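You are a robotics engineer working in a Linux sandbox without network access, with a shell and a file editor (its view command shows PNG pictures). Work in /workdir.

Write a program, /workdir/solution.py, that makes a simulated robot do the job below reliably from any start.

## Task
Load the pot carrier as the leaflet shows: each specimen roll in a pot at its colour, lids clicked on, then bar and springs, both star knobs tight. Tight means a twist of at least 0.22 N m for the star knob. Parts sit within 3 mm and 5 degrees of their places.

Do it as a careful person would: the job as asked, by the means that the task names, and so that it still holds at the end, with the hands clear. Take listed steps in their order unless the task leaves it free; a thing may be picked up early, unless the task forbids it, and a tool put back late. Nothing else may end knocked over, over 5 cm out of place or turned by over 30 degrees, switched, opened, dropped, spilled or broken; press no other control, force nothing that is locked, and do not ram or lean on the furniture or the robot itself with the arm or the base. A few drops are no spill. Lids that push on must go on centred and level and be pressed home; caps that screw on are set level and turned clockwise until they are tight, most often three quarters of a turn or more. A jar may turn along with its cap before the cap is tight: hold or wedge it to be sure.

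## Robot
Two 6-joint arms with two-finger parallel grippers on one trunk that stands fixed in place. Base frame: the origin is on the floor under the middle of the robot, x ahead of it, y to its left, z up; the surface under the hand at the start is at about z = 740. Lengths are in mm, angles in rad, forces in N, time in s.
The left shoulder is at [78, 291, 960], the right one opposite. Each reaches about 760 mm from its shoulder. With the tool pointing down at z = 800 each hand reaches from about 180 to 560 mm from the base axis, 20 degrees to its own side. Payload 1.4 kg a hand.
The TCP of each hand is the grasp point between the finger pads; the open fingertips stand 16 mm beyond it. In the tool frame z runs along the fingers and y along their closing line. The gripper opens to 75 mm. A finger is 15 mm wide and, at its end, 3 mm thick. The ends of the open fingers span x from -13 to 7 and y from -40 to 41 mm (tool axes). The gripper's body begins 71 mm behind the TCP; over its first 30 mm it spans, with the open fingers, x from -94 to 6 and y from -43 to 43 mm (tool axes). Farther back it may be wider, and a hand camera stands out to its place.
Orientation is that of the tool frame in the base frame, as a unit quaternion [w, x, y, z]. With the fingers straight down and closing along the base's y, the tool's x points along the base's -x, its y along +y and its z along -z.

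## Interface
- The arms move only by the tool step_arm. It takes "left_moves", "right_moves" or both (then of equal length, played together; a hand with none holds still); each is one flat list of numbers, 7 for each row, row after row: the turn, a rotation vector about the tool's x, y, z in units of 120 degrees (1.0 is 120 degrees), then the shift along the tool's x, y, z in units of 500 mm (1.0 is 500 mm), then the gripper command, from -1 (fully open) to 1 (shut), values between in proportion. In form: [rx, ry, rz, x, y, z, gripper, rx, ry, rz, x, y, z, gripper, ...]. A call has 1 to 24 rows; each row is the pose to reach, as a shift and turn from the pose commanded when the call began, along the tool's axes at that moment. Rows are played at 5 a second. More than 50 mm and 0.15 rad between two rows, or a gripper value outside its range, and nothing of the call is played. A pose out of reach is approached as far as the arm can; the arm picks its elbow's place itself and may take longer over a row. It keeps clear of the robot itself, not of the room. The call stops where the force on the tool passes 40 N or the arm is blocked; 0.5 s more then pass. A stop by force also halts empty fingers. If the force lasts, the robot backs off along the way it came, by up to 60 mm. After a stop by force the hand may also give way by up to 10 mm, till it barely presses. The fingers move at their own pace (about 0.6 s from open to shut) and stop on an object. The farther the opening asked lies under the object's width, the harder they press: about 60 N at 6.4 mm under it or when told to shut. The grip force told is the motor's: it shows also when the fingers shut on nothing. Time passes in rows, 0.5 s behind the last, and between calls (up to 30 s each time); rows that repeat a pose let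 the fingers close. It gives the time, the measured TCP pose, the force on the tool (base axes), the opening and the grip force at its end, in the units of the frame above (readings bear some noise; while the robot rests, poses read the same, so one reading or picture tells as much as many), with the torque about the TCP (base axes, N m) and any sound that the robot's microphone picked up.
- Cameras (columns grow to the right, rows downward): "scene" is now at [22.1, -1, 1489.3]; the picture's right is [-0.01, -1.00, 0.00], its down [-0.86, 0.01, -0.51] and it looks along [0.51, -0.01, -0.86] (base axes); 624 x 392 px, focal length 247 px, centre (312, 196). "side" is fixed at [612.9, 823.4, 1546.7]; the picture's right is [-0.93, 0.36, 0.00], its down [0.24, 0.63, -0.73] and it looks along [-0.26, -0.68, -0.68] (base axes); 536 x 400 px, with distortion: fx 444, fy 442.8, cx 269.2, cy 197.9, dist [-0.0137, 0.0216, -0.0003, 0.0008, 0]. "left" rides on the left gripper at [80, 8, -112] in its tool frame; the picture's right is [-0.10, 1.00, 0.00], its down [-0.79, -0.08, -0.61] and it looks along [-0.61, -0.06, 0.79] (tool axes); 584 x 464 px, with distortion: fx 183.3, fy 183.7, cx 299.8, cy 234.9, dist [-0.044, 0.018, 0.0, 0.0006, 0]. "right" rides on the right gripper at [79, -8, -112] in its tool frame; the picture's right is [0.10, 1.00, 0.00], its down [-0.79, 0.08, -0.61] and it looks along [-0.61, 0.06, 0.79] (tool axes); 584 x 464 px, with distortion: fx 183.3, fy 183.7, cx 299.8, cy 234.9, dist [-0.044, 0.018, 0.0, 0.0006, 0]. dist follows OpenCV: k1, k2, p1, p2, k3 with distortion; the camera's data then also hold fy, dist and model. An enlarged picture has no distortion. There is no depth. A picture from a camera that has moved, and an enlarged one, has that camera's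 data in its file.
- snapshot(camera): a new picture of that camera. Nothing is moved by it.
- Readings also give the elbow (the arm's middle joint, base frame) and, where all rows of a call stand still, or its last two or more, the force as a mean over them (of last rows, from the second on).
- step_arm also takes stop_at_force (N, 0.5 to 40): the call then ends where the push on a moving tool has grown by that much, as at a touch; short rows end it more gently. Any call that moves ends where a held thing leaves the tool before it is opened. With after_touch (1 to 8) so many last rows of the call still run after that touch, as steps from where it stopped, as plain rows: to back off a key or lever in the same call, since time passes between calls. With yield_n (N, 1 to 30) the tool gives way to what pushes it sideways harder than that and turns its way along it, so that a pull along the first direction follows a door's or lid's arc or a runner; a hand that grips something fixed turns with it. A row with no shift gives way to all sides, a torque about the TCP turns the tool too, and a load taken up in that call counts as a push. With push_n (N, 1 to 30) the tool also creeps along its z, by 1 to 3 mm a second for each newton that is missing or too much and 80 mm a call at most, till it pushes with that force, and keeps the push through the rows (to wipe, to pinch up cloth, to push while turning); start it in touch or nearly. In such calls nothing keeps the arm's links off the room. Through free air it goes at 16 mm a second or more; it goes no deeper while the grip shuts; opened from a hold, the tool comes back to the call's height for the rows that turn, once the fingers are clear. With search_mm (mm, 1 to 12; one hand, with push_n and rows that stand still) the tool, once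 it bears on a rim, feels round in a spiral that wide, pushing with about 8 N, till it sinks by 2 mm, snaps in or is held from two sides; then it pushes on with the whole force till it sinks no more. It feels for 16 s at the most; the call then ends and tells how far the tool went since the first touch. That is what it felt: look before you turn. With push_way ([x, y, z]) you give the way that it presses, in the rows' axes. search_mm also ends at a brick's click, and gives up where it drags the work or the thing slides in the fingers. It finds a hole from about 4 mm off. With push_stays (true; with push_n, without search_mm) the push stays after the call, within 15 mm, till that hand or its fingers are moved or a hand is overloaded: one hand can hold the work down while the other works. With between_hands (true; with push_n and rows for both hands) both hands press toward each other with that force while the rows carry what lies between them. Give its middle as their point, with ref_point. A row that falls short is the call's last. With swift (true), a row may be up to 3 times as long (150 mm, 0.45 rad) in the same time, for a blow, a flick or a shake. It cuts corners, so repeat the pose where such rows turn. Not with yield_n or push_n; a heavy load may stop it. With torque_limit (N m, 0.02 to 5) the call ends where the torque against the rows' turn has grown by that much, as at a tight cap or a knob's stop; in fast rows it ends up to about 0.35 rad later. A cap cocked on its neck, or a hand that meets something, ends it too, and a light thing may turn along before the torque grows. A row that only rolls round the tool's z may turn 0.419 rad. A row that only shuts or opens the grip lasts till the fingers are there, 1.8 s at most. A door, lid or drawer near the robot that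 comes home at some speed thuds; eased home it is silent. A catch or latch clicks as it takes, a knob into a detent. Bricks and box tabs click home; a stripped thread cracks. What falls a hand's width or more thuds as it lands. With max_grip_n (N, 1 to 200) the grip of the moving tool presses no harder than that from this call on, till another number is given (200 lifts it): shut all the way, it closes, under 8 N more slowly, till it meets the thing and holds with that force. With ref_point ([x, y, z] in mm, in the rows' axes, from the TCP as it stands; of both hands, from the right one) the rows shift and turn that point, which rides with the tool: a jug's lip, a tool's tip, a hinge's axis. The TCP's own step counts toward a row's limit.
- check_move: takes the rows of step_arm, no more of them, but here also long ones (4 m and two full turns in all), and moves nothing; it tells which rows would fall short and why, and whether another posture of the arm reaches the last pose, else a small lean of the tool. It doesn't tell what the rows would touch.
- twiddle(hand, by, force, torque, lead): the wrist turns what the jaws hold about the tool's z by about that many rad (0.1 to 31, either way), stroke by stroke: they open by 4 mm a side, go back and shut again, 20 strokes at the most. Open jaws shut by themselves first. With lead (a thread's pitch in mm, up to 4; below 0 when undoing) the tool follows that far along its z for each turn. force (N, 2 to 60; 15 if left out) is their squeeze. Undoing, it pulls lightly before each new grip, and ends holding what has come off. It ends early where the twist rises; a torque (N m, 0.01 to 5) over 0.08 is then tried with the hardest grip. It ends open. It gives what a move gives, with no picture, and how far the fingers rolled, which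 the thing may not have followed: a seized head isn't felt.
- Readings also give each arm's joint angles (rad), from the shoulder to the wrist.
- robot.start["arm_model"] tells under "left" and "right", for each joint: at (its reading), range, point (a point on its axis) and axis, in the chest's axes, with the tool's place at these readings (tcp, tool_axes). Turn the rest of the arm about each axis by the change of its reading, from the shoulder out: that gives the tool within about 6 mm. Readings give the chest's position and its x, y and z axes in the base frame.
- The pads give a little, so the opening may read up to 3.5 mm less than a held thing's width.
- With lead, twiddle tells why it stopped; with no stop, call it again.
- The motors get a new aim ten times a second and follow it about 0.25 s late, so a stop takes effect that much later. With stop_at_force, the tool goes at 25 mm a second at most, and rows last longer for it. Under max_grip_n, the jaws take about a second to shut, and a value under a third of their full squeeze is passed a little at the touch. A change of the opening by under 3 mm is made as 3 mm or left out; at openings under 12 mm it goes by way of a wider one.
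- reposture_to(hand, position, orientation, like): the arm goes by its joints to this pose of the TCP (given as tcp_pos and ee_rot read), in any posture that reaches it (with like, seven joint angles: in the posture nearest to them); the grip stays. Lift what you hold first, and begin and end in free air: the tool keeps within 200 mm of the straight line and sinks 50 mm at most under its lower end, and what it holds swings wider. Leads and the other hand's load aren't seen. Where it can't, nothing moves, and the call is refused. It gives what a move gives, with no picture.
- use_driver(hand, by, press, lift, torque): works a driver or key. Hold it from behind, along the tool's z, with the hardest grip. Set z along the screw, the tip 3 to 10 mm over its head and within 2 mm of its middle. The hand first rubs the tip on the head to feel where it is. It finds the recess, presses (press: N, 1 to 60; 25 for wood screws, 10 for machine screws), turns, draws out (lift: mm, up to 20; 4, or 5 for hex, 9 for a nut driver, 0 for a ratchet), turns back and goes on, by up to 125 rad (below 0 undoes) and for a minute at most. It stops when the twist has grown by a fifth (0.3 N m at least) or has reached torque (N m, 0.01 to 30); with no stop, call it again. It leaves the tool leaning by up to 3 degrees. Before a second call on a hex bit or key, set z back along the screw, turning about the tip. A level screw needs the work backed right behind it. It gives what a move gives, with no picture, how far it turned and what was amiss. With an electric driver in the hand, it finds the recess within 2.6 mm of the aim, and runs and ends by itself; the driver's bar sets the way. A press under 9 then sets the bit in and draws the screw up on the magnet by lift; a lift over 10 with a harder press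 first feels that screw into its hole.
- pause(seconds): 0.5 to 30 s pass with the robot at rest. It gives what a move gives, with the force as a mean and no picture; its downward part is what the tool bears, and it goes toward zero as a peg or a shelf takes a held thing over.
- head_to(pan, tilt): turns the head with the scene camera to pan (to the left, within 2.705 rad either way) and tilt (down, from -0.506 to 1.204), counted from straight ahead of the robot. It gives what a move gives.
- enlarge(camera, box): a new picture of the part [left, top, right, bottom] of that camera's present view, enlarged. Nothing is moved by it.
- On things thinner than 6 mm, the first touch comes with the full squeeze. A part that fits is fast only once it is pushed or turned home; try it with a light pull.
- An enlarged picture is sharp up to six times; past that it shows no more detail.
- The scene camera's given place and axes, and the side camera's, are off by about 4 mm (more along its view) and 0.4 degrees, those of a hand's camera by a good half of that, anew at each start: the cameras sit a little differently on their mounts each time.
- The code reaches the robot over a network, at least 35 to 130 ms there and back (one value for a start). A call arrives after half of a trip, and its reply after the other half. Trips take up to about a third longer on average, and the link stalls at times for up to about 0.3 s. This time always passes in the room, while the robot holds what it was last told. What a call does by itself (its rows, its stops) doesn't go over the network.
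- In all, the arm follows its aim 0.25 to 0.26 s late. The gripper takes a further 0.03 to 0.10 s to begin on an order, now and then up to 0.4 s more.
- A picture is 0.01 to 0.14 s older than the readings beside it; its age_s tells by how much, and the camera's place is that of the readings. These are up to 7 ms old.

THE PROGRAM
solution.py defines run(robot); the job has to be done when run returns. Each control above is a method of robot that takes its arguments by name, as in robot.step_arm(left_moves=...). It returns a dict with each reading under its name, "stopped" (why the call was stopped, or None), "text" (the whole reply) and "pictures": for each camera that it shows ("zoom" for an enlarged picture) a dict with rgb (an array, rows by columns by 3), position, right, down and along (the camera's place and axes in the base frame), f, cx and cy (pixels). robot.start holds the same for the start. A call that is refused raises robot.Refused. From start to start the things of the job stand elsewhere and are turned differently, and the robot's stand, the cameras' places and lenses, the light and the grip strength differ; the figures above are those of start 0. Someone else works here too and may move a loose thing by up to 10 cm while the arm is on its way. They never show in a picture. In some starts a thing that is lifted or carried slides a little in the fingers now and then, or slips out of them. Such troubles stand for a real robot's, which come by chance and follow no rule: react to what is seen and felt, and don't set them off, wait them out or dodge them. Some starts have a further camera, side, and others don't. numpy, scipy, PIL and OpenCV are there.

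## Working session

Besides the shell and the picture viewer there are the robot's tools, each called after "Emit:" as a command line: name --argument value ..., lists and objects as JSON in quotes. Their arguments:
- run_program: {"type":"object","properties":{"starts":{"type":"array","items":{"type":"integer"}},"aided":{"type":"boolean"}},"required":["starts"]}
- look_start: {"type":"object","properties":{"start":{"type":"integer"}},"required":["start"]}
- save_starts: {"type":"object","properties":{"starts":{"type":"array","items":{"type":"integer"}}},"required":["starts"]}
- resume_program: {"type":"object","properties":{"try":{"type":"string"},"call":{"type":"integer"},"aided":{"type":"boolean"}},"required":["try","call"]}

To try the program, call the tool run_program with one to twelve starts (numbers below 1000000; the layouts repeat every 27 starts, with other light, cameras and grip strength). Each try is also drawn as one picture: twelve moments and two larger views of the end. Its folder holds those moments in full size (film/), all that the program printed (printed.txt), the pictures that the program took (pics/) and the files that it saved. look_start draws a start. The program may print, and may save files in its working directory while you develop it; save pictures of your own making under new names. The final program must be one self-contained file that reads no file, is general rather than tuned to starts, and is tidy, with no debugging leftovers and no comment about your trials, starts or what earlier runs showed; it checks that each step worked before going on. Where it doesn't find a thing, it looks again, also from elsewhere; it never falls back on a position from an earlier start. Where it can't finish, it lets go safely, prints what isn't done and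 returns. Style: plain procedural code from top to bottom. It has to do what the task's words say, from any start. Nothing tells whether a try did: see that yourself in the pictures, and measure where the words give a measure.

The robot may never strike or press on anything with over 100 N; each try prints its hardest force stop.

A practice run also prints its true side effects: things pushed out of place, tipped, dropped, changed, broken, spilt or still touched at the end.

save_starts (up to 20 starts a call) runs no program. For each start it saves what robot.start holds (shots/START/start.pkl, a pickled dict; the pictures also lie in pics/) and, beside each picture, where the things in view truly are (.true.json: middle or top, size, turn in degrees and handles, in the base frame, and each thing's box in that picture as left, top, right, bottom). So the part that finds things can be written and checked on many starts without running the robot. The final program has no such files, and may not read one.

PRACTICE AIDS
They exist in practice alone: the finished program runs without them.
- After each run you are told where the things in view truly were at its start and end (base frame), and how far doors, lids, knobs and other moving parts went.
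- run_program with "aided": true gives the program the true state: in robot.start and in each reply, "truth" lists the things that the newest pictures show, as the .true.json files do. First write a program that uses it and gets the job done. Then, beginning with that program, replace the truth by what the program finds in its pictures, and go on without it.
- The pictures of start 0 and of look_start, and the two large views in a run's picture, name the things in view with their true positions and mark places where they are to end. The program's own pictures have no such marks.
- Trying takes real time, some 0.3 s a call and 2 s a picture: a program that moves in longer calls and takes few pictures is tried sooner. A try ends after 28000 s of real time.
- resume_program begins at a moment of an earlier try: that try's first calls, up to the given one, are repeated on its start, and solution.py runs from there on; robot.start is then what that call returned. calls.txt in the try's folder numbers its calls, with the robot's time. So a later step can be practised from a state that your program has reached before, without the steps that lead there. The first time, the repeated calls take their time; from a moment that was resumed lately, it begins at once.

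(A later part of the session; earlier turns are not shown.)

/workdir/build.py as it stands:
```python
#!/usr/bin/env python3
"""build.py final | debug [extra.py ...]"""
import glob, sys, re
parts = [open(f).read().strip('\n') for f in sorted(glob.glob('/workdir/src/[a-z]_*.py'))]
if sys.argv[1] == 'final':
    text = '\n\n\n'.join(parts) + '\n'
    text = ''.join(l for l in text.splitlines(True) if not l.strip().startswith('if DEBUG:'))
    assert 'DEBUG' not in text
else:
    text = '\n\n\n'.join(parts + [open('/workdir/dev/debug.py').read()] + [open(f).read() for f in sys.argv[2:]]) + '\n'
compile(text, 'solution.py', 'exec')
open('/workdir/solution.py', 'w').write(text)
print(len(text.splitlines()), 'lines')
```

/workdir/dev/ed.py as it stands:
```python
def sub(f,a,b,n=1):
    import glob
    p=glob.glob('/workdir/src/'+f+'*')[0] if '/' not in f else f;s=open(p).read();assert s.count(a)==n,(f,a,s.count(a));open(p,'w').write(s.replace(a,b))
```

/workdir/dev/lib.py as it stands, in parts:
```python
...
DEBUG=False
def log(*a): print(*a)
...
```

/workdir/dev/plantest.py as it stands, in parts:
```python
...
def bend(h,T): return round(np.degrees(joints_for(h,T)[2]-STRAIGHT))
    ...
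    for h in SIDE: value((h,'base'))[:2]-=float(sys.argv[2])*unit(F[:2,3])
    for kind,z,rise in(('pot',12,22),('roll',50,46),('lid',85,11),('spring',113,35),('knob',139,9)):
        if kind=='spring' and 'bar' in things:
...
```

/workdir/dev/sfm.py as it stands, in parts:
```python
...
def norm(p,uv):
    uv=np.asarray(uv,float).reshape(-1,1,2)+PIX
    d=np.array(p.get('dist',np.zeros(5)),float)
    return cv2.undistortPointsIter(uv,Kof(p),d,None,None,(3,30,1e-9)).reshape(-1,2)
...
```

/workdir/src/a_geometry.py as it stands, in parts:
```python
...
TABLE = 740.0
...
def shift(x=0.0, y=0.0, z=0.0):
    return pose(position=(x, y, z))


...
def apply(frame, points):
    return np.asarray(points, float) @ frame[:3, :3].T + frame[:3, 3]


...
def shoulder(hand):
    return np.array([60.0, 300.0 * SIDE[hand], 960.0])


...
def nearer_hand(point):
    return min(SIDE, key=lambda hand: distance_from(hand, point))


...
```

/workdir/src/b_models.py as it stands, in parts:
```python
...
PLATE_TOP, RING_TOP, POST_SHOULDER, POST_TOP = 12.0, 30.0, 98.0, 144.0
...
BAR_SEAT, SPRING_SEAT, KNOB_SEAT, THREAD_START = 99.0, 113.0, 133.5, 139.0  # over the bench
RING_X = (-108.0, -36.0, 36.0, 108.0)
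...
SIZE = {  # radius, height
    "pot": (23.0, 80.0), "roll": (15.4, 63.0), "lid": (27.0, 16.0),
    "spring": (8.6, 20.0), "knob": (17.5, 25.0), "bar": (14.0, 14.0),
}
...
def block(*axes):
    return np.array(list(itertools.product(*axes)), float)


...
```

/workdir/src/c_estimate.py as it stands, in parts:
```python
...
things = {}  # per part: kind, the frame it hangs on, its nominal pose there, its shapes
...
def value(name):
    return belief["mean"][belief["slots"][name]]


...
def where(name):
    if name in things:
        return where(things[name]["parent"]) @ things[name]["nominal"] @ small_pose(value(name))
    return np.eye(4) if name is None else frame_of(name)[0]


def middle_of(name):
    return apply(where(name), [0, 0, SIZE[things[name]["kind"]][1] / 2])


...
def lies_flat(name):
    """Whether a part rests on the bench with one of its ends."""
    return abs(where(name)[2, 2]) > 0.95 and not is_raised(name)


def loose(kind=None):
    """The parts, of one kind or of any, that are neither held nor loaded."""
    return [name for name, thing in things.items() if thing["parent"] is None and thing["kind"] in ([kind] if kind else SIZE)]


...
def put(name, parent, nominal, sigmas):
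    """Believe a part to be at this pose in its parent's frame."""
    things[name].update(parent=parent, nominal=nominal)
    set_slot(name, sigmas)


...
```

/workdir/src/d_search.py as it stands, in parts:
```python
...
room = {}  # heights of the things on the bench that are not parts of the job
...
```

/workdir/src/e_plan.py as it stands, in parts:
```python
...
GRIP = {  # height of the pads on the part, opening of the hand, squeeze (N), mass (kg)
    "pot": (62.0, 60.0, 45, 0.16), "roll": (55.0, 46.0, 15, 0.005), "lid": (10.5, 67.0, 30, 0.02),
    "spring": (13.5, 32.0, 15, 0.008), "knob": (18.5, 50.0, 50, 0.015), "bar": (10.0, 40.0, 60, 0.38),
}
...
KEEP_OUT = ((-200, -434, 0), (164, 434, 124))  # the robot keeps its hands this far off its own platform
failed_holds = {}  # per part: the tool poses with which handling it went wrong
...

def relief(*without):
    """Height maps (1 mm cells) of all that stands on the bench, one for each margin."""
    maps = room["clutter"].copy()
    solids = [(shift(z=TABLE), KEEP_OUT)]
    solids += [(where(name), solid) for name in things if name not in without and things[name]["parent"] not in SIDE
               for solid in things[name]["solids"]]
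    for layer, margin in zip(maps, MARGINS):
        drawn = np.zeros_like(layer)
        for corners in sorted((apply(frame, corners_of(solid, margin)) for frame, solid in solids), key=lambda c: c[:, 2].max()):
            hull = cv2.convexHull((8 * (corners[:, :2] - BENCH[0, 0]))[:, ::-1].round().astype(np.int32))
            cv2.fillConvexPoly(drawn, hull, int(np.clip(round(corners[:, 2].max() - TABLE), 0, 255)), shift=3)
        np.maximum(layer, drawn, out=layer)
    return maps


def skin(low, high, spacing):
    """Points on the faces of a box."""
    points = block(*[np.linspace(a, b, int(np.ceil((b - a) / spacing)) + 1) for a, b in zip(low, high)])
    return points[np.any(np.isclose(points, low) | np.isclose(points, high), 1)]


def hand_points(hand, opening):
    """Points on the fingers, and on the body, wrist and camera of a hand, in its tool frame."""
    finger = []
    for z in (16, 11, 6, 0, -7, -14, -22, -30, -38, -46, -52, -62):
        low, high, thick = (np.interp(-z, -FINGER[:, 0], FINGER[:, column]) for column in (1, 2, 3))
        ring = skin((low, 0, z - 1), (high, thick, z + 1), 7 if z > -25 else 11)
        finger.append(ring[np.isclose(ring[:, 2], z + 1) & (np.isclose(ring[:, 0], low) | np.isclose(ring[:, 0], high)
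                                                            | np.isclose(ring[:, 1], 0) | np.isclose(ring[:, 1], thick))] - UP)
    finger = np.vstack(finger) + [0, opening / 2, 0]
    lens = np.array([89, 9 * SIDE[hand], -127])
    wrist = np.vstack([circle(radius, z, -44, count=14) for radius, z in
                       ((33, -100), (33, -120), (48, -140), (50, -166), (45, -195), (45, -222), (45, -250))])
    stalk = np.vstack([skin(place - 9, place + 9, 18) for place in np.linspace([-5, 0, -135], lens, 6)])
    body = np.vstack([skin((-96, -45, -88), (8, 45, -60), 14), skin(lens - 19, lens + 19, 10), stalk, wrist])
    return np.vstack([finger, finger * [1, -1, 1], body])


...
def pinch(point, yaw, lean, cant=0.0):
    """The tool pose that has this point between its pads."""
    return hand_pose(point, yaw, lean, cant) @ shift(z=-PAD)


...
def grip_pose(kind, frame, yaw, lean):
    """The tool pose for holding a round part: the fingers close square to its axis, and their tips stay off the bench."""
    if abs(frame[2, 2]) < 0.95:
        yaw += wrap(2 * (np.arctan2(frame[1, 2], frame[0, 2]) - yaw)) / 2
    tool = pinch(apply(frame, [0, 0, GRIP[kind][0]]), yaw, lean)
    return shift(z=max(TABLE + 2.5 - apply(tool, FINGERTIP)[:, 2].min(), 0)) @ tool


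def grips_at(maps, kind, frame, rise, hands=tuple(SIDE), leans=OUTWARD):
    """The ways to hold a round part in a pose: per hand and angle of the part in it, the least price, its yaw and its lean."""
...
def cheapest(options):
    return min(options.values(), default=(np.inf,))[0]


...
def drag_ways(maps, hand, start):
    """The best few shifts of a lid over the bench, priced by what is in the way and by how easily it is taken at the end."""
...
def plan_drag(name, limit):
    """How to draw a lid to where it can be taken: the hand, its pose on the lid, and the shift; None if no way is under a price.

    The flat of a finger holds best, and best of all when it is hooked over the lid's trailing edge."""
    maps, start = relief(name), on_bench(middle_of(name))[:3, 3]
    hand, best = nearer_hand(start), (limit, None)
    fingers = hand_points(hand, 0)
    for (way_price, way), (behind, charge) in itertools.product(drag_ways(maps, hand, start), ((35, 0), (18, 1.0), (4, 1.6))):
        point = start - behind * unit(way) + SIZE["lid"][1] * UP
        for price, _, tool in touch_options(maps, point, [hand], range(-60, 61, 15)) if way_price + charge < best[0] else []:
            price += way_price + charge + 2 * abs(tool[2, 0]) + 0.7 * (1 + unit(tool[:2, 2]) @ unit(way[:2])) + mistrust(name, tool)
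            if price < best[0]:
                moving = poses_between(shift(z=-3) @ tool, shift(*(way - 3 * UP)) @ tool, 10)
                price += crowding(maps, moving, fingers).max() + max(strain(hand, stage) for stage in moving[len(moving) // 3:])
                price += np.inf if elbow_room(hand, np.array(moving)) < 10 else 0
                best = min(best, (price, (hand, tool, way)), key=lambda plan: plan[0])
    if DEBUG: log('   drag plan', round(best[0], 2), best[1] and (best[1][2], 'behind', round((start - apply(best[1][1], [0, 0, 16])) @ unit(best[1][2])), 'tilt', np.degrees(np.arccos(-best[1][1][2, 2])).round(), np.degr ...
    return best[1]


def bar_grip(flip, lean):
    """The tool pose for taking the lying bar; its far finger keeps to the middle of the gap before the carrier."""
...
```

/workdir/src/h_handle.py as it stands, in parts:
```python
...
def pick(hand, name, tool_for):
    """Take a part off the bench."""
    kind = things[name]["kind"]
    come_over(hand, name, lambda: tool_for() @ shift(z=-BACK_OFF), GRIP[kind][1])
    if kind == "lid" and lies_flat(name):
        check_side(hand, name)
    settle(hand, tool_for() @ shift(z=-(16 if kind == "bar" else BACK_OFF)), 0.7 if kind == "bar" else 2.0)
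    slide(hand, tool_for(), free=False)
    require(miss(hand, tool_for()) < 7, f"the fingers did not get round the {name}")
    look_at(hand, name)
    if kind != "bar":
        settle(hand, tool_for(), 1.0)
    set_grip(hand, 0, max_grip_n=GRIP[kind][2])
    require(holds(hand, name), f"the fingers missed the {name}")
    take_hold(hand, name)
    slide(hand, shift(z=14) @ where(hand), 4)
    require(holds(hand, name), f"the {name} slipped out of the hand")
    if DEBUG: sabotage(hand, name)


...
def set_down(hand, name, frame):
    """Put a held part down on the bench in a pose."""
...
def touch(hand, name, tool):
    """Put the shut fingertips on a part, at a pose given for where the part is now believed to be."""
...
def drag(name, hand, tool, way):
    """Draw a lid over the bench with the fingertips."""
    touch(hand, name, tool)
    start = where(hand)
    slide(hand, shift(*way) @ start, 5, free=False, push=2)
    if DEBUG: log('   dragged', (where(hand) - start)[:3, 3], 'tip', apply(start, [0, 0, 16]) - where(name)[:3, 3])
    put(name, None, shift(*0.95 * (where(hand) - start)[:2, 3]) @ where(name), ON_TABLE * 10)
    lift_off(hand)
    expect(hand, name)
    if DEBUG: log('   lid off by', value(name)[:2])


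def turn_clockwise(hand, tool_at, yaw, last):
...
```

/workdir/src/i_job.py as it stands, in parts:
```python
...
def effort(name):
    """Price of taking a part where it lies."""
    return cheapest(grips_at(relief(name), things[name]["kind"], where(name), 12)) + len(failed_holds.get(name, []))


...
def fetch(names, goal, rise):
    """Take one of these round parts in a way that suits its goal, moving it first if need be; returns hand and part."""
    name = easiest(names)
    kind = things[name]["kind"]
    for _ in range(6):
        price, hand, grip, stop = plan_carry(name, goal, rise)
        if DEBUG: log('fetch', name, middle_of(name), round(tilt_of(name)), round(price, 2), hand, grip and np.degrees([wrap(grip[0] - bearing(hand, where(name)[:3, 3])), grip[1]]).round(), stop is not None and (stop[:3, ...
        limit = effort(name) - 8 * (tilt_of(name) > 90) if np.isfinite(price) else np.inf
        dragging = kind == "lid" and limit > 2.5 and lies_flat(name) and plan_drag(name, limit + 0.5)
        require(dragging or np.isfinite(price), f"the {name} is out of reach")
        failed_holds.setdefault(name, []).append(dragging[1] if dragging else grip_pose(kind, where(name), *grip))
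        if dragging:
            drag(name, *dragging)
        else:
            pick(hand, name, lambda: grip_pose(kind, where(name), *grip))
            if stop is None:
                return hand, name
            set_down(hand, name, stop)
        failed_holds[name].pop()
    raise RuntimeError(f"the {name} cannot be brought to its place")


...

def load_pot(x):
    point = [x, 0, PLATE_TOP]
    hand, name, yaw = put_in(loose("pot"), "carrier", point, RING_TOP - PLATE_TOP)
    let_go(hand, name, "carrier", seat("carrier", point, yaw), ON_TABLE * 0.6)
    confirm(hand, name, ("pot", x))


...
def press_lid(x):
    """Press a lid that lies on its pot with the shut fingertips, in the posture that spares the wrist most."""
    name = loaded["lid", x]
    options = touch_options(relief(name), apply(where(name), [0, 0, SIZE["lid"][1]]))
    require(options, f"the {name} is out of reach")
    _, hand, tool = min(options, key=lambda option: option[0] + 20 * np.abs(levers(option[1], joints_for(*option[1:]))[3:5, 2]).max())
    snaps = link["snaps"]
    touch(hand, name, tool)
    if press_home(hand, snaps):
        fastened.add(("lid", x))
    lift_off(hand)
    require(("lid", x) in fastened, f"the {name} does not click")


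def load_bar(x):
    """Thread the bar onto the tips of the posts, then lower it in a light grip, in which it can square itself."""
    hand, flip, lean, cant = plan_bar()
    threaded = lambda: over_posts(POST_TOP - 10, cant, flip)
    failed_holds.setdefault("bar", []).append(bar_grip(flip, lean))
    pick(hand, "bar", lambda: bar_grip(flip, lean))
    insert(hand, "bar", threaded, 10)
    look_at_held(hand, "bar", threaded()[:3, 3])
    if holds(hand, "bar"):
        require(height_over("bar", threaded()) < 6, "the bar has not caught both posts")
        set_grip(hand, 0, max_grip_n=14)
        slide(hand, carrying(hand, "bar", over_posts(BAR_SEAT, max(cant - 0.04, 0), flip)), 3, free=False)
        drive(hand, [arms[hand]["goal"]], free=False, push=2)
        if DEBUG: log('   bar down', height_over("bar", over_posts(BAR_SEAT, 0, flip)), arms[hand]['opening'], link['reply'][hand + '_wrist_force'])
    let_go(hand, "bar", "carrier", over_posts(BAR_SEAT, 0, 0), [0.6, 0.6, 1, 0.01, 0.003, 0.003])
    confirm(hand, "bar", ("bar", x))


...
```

```bash
cd /workdir; grep -h calibrated runs/0{19,26}*/log.txt | sed 's/.*\[//; s/\]//' | awk '{printf "%.0f ", $1}'; echo; cat > /tmp/e3.py <<'EOF'
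exec(open('dev/ed.py').read())
sub('e_plan', '''def relief(*without):
    """Height maps (1 mm cells) of all that stands on the bench, one for each margin."""
    maps = room["clutter"].copy()
    solids = [(shift(z=TABLE), KEEP_OUT)]
''', '''def relief(*without, with_pots=False):
    """Height maps (1 mm cells) of all that stands on the bench, one for each margin; with_pots counts the rings as filled."""
    maps = room["clutter"].copy()
    solids = [(shift(z=TABLE), KEEP_OUT)]
    solids += [(where("carrier"), (x, 0, SIZE["lid"][0], PLATE_TOP, BAR_SEAT)) for x in RING_X if with_pots]
''')
sub('e_plan', '''itertools.product(drag_ways(maps, hand, start), ((35, 0), (18, 1.0), (4, 1.6))):''', '''itertools.product(ways, ((35, 0), (18, 1.0), (4, 1.6))):''')
sub('e_plan', '''    fingers = hand_points(hand, 0)
''', '''    ways, fingers = drag_ways(relief(name, with_pots=True), hand, start), hand_points(hand, 0)
''')
sub('e_plan', '''    tool = pinch(apply(frame, [0, 0, GRIP[kind][0]]), yaw, lean)
''', '''    far = max(lean - 0.96, 0) if kind == "pot" and frame[2, 2] > 0.95 else 0  # by the rim, to keep the camera off the bench
    tool = pinch(apply(frame, [0, 0, GRIP[kind][0] + 40 * far]), yaw, lean) @ shift(z=-10 * far)
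''')
sub('e_plan', 'skin(lens - 19, lens + 19, 10)', 'skin(lens - 17, lens + 17, 9)')
sub('i_job', '''    return cheapest(grips_at(relief(name), things[name]["kind"], where(name), 12)) + len(failed_holds.get(name, []))
''', '''    kind = things[name]["kind"]
    return cheapest(grips_at(relief(name, with_pots=kind == "lid"), kind, where(name), 12)) + len(failed_holds.get(name, []))
''')
sub('i_job', '''        failed_holds.setdefault(name, []).append(dragging[1] if dragging else grip_pose(kind, where(name), *grip))
        if dragging:
            drag(name, *dragging)
        else:
            pick(hand, name, lambda: grip_pose(kind, where(name), *grip))
            if stop is None:
                return hand, name
            set_down(hand, name, stop)
        failed_holds[name].pop()
''', '''        if dragging:
            drag(name, *dragging)
            continue
        pick(hand, name, lambda: grip_pose(kind, where(name), *grip))
        if stop is None:
            return hand, name
        set_down(hand, name, stop)
        failed_holds[name].pop()
''')
sub('i_job', '''    failed_holds.setdefault("bar", []).append(bar_grip(flip, lean))
''', '')
sub('h_handle', '''    """Take a part off the bench."""
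    kind = things[name]["kind"]
''', '''    """Take a part off the bench; the hold counts as failed until the part has got where it is to go."""
    kind = things[name]["kind"]
    failed_holds.setdefault(name, []).append(tool_for())
''')
sub('h_handle', '''    touch(hand, name, tool)
    start = where(hand)
''', '''    failed_holds.setdefault(name, []).append(tool)
    touch(hand, name, tool)
    start = where(hand)
''')
sub('h_handle', '''    if DEBUG: log('   lid off by', value(name)[:2])
''', '''    if DEBUG: log('   lid off by', value(name)[:2])
    failed_holds[name].pop()
''')
sub('i_job', '''def load_pot(x):
''', '''def draw_out_lids():
    """Draw nearer the far lids to which the arm has to reach across the rings, before pots stand in those."""
    rings = apply(where("carrier"), block(RING_X, [0], [0]))
    for name in loose("lid"):
        place = middle_of(name)
        way = np.linspace(shoulder(nearer_hand(place)), place, 50)
        if np.linalg.norm((way[:, None] - rings)[..., :2], axis=-1).min() < 55 and len(failed_holds.get(name, [])) < 3:
            dragging = effort(name) > 2.5 and lies_flat(name) and plan_drag(name, min(effort(name), 10))
            if dragging:
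                drag(name, *dragging)


def load_pot(x):
    draw_out_lids()
''')
EOF
python3 /tmp/e3.py; ./build.py debug; cd dev; python3 - <<'EOF'
s=open('plantest.py').read()
s=s.replace("    for kind,z,rise in((","""    def drag(n,h,T,w): out.append(f"PRE{np.linalg.norm(w):.0f}b{bend(h,T)}");put(n,None,shift(*.95*w)@where(n),np.zeros(6))
    lib.drag=drag;draw_out_lids()
    for kind,z,rise in((""")
open('plantest.py','w').write(s)
EOF
export OMP_NUM_THREADS=1; (timeout 560 python3 plantest.py "[3,5,7,11,18,19,23]" 0 > /tmp/p0.txt 2>&1 & timeout 560 python3 plantest.py "[3,5,7,11,18,19,23]" 8 > /tmp/p1.txt 2>&1; wait); cat /tmp/p0.txt /tmp/p1.txt | sed 's/ r:[^ ]*//g; s/ s:.*//'
```

```text
-12 13 -11 16 5 26 -0 7 12 2 16 -13 -1 12 -5 -4 -13 -0 -3 -0 5 -3 -11 -13 13 -9 1 16 -4 -13 -0 -8 -17 15 -7 16 3 7 -2 1 16 -0 -13 -3 -9 
2362 lines
3 29 p:3.5L5>1.5R35 p:3.0L45 p:1.1L35 p:4.8L55>1.3R35 l:0.7R30 l:0.9R35 l:1.3R30 l:[inf]drag130b36t65>1.5R35 bar:r-20/0b27
5 38 p:1.0R35 p:3.5L45B25 p:1.4L40 p:8.2L60 l:4.7R45 l:1.4R35 l:[inf]drag70b55t50>1.8R35b25 l:[inf]drag100b25t55>2.8R35 bar:r36/14b24
7 28 p:0.3L15 p:0.2L0 p:0.4L0 p:0.8L30 l:0.5L10 l:3.5L50>0.3L5 l:1.2L25 l:[inf]drag100b38t65>2.4L40 bar:l0/0b67
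11 30 p:2.5L20>0.3R15 p:3.1L45 p:2.6R40b26 p:4.9L65>0.7R35 l:0.7R30 l:0.7R25 l:0.9R25 l:3.8R50>0.5R15 bar:r36/2b31
18 34 p:3.0L10>1.0R35 p:2.9R45 p:2.7L45 p:7.9L75b26>2.3R40 l:2.3R40 l:1.0R35 l:1.3R35 l:[inf]drag100b36t65>2.6R40 bar:r36/13b30
19 26 p:1.2R35 p:1.4L40 p:0.6L35 p:1.9L25 l:1.6R35 l:1.5R35 l:[17.0]drag70b56t50>0.8R30 l:[inf]drag70b40t65>2.6R35b24 bar:r-28/0b30
23 35 p:0.2L15 p:0.1L5 p:0.2L15 p:1.5L35 l:0.8L15 l:4.0L50>0.3L0 l:[8.0]drag70b26t45>1.4L35 l:[inf]drag100b13t60>4.8L40 bar:l4/0b60
3 29 p:3.6L10>1.5R40 p:3.5L45B25 p:1.4L40 p:5.2L55>1.6R35 l:0.9R35 l:1.3R35 l:1.3R30 l:[inf]drag130b30t65>1.9R35 bar:r-20/1b24
5 37 p:1.0R35 p:4.0L50 p:1.7L40 p:8.6L60 l:5.0R45 l:2.1R35B25 l:[inf]drag70b57t55>2.5R40 l:[inf]drag170b17t55>3.6R40 bar:r36/15b21
7 28 p:0.3L15 p:0.2L0 p:0.4L0 p:0.8L30 l:0.6L10 l:3.5L50>0.3L5 l:1.4L25 l:[inf]drag100b35t65>2.6L40 bar:l0/0b65
11 30 p:2.5L20>0.3R15 p:3.5L45B26 p:2.9R45 p:5.2L70>0.8R35 l:0.9R35 l:0.7R25 l:0.9R25 l:3.8R50>0.5R15 bar:r36/2b24
18 33 p:3.0L10>1.0R35 p:3.2R45 p:3.1L45 p:13.5L75b16>2.7R40 l:2.4R40 l:1.0R35 l:1.8R35b26 l:[inf]drag100b30t65>3.0R40 bar:r36/14b27
19 27 p:1.5R35 p:1.6L40 p:0.6L35 p:2.8L30 l:2.3R40 l:1.5R35 l:[inf]drag40b52t50>1.2R30 l:[inf]drag70b35t65>2.9R40 bar:r-28/1b27
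23 33 p:0.2L15 p:0.1L5 p:0.3L20 p:1.5L35 l:0.8L15 l:4.3L50>0.3L0 l:[13.0]drag70b33t45>2.7L40 l:infNoneNone bar:l4/0b57
```

```bash
cd /workdir; ls; wc -l src/*.py; df -h . | tail -1
```

```text
build.py
dev
lay.py
m.png
m0.png
m1.png
m2.png
mk.sh
pics
runs
shots
solution.py
src
src_bak7
src_bak9
src_ctx4
start0
   160 src/a_geometry.py
   136 src/b_models.py
   456 src/c_estimate.py
   208 src/d_search.py
   387 src/e_plan.py
   214 src/f_motion.py
   202 src/g_survey.py
   253 src/h_handle.py
   270 src/i_job.py
  2286 total
/dev/vda        252G   16G   66G  20% /
```

```bash
cd /workdir; cat src/i_job.py
```

```text
# ----------------------------------------------------------------------------
# The job, step by step as on the leaflet; x tells the place along the carrier
# ----------------------------------------------------------------------------

ROLL_RELEASE = 39.0  # height of a roll over the pot's foot when the fingers are near the rim
MOST_TURNS = 12
TRIES_PER_STEP = 8

loaded = {}  # the part at each (kind, x)
fastened = set()  # the places of lids that have clicked and of knobs that are tight


def effort(name):
    """Price of taking a part where it lies."""
    kind = things[name]["kind"]
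    return cheapest(grips_at(relief(name, with_pots=kind == "lid"), kind, where(name), 12)) + len(failed_holds.get(name, []))


def easiest(names):
    """Of several like parts, the one that is easiest to take; one that has fallen over comes last."""
    return min(names, key=lambda name: effort(name) + 50 * (tilt_of(name) > 18))


def fetch(names, goal, rise):
    """Take one of these round parts in a way that suits its goal, moving it first if need be; returns hand and part."""
    name = easiest(names)
    kind = things[name]["kind"]
    for _ in range(6):
        price, hand, grip, stop = plan_carry(name, goal, rise)
        if DEBUG: log('fetch', name, middle_of(name), round(tilt_of(name)), round(price, 2), hand, grip and np.degrees([wrap(grip[0] - bearing(hand, where(name)[:3, 3])), grip[1]]).round(), stop is not None and (stop[:3, 3], stop[:3, 2]))
        limit = effort(name) - 8 * (tilt_of(name) > 90) if np.isfinite(price) else np.inf
        dragging = kind == "lid" and limit > 2.5 and lies_flat(name) and plan_drag(name, limit + 0.5)
        require(dragging or np.isfinite(price), f"the {name} is out of reach")
        if dragging:
            drag(name, *dragging)
            continue
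        pick(hand, name, lambda: grip_pose(kind, where(name), *grip))
        if stop is None:
            return hand, name
        set_down(hand, name, stop)
        failed_holds[name].pop()
    raise RuntimeError(f"the {name} cannot be brought to its place")


def seat(parent, point, yaw):
    """An upright pose at a point of another part."""
    return pose(turn(2, yaw), apply(where(parent), point))


def confirm(hand, name, place):
    """Count a part as loaded once a camera shows it in its place; one that sits askew there is loose again."""
    found = shows(look_at(hand, name))
    if not found:
        park(hand)
        found = shows(look_from_head_at(name))
    if DEBUG: log('placed', name, found, value(name)[:3], np.degrees(value(name)[3:]), link['reply']['time_s'])
    if not found:
        put(name, None, shift(z=6) @ where(name), [4, 4, 8, 0.1, 0.1, 0.03])
    require(found, f"the {name} is not in its place")
    loaded[place] = name


def put_in(names, parent, point, rim, push=1.5):
    """Fetch a round part and lower it past a rim to a point of another; returns the hand, the part and its yaw."""
    hand, name = fetch(names, apply(where(parent), point), rim + 4)
    yaws, prices = yaw_prices(hand, name, apply(where(parent), point), rim + 4)
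    insert(hand, name, lambda: seat(parent, point, yaws[prices.argmin()]), rim, push)
    return hand, name, yaws[prices.argmin()]


def draw_out_lids():
    """Draw nearer the far lids to which the arm has to reach across the rings, before pots stand in those."""
    rings = apply(where("carrier"), block(RING_X, [0], [0]))
    for name in loose("lid"):
        place = middle_of(name)
        way = np.linspace(shoulder(nearer_hand(place)), place, 50)
        if np.linalg.norm((way[:, None] - rings)[..., :2], axis=-1).min() < 55 and len(failed_holds.get(name, [])) < 3:
            dragging = effort(name) > 2.5 and lies_flat(name) and plan_drag(name, min(effort(name), 10))
            if dragging:
                drag(name, *dragging)


def load_pot(x):
    draw_out_lids()
    point = [x, 0, PLATE_TOP]
    hand, name, yaw = put_in(loose("pot"), "carrier", point, RING_TOP - PLATE_TOP)
    let_go(hand, name, "carrier", seat("carrier", point, yaw), ON_TABLE * 0.6)
    confirm(hand, name, ("pot", x))


def load_roll(x):
    """Lower the roll of the label's colour into a pot until the fingers are at its rim, let it settle, and look into the pot."""
    pot, colour = loaded["pot", x], things["carrier"]["colours"][RING_X.index(x)]
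    hand, name, yaw = put_in([colour + " roll"], pot, [0, 0, ROLL_RELEASE], SIZE["pot"][1] - ROLL_RELEASE, push=0)
    let_go(hand, name, pot, seat(pot, [0, 0, ROLL_SEAT], yaw), ON_TABLE * 2)
    things[name]["shapes"] = []
    park(hand)
    view = look_from_head([apply(where(pot), [0, 0, 70])], 110)[0]
    mouth = apply(where(pot), np.vstack([circle(radius, SIZE["pot"][1]) for radius in (3, 7, 11)]))
    strength, seen = colour_at(view, to_pixels(view, apply(inverse(camera_frame(view)[0]), mouth)))
    if DEBUG: log('placed', name, seen, round(float(strength), 2), link['reply']['time_s'])
    if seen != colour or strength < 0.03:
        lose(name)
    require(name in things, f"the {name} is not in its pot")
    loaded["roll", x] = name


def load_lid(x):
    pot, point = loaded["pot", x], [0, 0, LID_SEAT + 2]
    snaps = link["snaps"]
    hand, name, yaw = put_in(loose("lid"), pot, point, SIZE["pot"][1] - point[2])
    clicked = holds(hand, name) and press_home(hand, snaps)
    aside = np.linalg.norm((where(name) - where(pot))[:2, 3])
    require(clicked or aside < 4 or not holds(hand, name), f"the {name} slides off its pot")
    let_go(hand, name, pot, seat(pot, [0, 0, LID_SEAT], yaw), [0.5, 0.5, 2, 0.02, 0.02, 0])
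    things[pot]["shapes"] = things[pot]["shapes"][-1:]
    if clicked:
        loaded["lid", x] = name
        fastened.add(("lid", x))
    else:
        confirm(hand, name, ("lid", x))
    if DEBUG: clicked and log('placed', name, 'clicked', link['reply']['time_s'])


def press_lid(x):
    """Press a lid that lies on its pot with the shut fingertips, in the posture that spares the wrist most."""
    name = loaded["lid", x]
    options = touch_options(relief(name), apply(where(name), [0, 0, SIZE["lid"][1]]))
    require(options, f"the {name} is out of reach")
    _, hand, tool = min(options, key=lambda option: option[0] + 20 * np.abs(levers(option[1], joints_for(*option[1:]))[3:5, 2]).max())
    snaps = link["snaps"]
    touch(hand, name, tool)
    if press_home(hand, snaps):
        fastened.add(("lid", x))
    lift_off(hand)
    require(("lid", x) in fastened, f"the {name} does not click")


def load_bar(x):
    """Thread the bar onto the tips of the posts, then lower it in a light grip, in which it can square itself."""
    hand, flip, lean, cant = plan_bar()
    threaded = lambda: over_posts(POST_TOP - 10, cant, flip)
    pick(hand, "bar", lambda: bar_grip(flip, lean))
    insert(hand, "bar", threaded, 10)
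    look_at_held(hand, "bar", threaded()[:3, 3])
    if holds(hand, "bar"):
        require(height_over("bar", threaded()) < 6, "the bar has not caught both posts")
        set_grip(hand, 0, max_grip_n=14)
        slide(hand, carrying(hand, "bar", over_posts(BAR_SEAT, max(cant - 0.04, 0), flip)), 3, free=False)
        drive(hand, [arms[hand]["goal"]], free=False, push=2)
        if DEBUG: log('   bar down', height_over("bar", over_posts(BAR_SEAT, 0, flip)), arms[hand]['opening'], link['reply'][hand + '_wrist_force'])
    let_go(hand, "bar", "carrier", over_posts(BAR_SEAT, 0, 0), [0.6, 0.6, 1, 0.01, 0.003, 0.003])
    confirm(hand, "bar", ("bar", x))


def load_spring(x):
    point = [x, 0, SPRING_SEAT]
    hand, name, yaw = put_in(loose("spring"), "carrier", point, POST_TOP - SPRING_SEAT)
    let_go(hand, name, "carrier", seat("carrier", point, yaw), [1, 1, 1, 0, 0, 0])
    confirm(hand, name, ("spring", x))


def load_knob(x):
    """Set a knob on its post and start it on the thread."""
    point, rim = [x, 0, THREAD_START], POST_TOP - THREAD_START
    hand, name = fetch(loose("knob"), apply(where("carrier"), point), rim + 4)
    yaws, prices = yaw_prices(hand, name, apply(where("carrier"), point), rim + 4)
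    last, first = yaws[easy_run(prices, prices.min() + 1.2)[0]], yaws[easy_run(prices, prices.min() + 0.3)[1]]
    insert(hand, name, lambda: seat("carrier", point, first), rim)
    if holds(hand, name):
        turn_clockwise(hand, lambda yaw: carrying(hand, name, seat("carrier", point, yaw)), first, last)
    let_go(hand, name, "carrier", seat("carrier", point, 0), [0.4, 0.4, 2, 0, 0, 0])
    confirm(hand, name, ("knob", x))


def tighten_knob(x):
    """Turn a knob down stroke by stroke, until it resists and has come down on its spring."""
    name = loaded["knob", x]
    hand, lean, last, first = plan_strokes(name)
    tool_at = lambda yaw: pinch(where(name)[:3, 3] + GRIP["knob"][0] * UP, yaw, lean)
    come_over(hand, name, lambda: tool_at(first) @ shift(z=-BACK_OFF), GRIP["knob"][1])
    tight = False
    for _ in range(int(MOST_TURNS * 2 * np.pi / max(first - last, 0.5))):
        settle(hand, tool_at(first), 1.0)
        set_grip(hand, 0, max_grip_n=GRIP["knob"][2])
        require(holds(hand, name), f"the fingers missed the {name}")
        tight = turn_clockwise(hand, tool_at, first, last)
        if DEBUG: tight and overtighten(hand, tool_at, last, x)
        open_hand(hand, GRIP["knob"][1])
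        if tight:
            break
        follow(hand, [tool_at(yaw) for yaw in np.linspace(last, first, int((first - last) / 0.12) + 2)])
        loosen(name, [0.1, 0.1, 0.6, 0, 0, 0])
        look_at(hand, name)
        if DEBUG: log('   knob height', round(where(name)[2, 3] - TABLE, 2))
    slide(hand, where(hand) @ shift(z=-BACK_OFF))
    loosen(name, [0.1, 0.1, 0.6, 0, 0, 0])
    look_at(hand, name)
    if DEBUG: log('tightened', name, tight, round(where(name)[2, 3] - TABLE, 2), link['reply']['time_s'])
    require(tight and where(name)[2, 3] - TABLE < KNOB_SEAT + 2.5, f"the {name} does not come down tight")
    fastened.add(("knob", x))


def steps_left():
    """What remains to be done, in order: the function for each step, its place and what it is about."""
    steps = []
    for kind, places, load, fasten in (("pot", RING_X[::-1], load_pot, None), ("roll", RING_X, load_roll, None),
                                       ("lid", RING_X, load_lid, press_lid), ("bar", [0], load_bar, None),
                                       ("spring", POST_X, load_spring, None), ("knob", POST_X, load_knob, tighten_knob)):
        for number, x in enumerate(places, 1):
            if (kind, x) not in loaded:
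                steps.append((load, x, f"{kind} {number} of {len(places)} is not loaded"))
            if fasten and (kind, x) not in fastened:
                steps.append((fasten, x, f"{kind} {number} of {len(places)} is not fastened"))
    return steps


def free_hands():
    """Put back what a hand still carries, note what it has lost, and let go of anything else."""
    for hand in SIDE:
        for name in [name for name in PARTS if name in things and things[name]["parent"] == hand]:
            if holds(hand, name):
                lift_off(hand)
                set_down(hand, name, things[name]["home"])
            else:
                arms[hand]["load"] = 0.0
                lose(name)
        if arms[hand]["asked"] == 0 and arms[hand]["opening"] > 5:
            open_hand(hand, min(arms[hand]["opening"] + 14, WIDEST))
            slide(hand, where(hand) @ shift(z=-BACK_OFF))


def report():
    """Look at the carrier a last time, and say what is not done."""
    undone = [step[2] for step in steps_left()]
    if not undone:
        support = look_from_head([apply(where("carrier"), [0, 0, 80])], 200)[1]
        undone = [f"the {name} does not show in its place" for name in loaded.values() if not shows(support[name])]
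    if DEBUG: undone = undone[:2]
    print("Not done: " + "; ".join(undone) if undone else "The carrier is loaded.")


def run(robot):
    for memory in (room, failed_holds, last_seen, loaded, fastened):
        memory.clear()
    connect(robot)
    if DEBUG: resume(robot)
    mishaps, unsure = [], True
    while steps_left() and mishaps.count(steps_left()[0]) < TRIES_PER_STEP:
        step, x, _ = steps_left()[0]
        try:
            if unsure:
                free_hands()
                survey()
                unsure = False
            step(x)
            if DEBUG: checkpoint(step.__name__ + str(int(x)))
            if DEBUG: STOP_AFTER == step.__name__ + str(int(x)) and mishaps.extend([steps_left()[0]] * 99)
        except (RuntimeError, robot.Refused) as trouble:
            print("Mishap:", trouble)
            if DEBUG: log('MISHAP', trouble, link['reply']['time_s'], COUNT)
            mishaps.append(steps_left()[0])
            unsure = True
    try:
        free_hands()
        for hand in SIDE:
            park(hand)
    except (RuntimeError, robot.Refused) as trouble:
        print("Could not clear the hands:", trouble)
    report()
```

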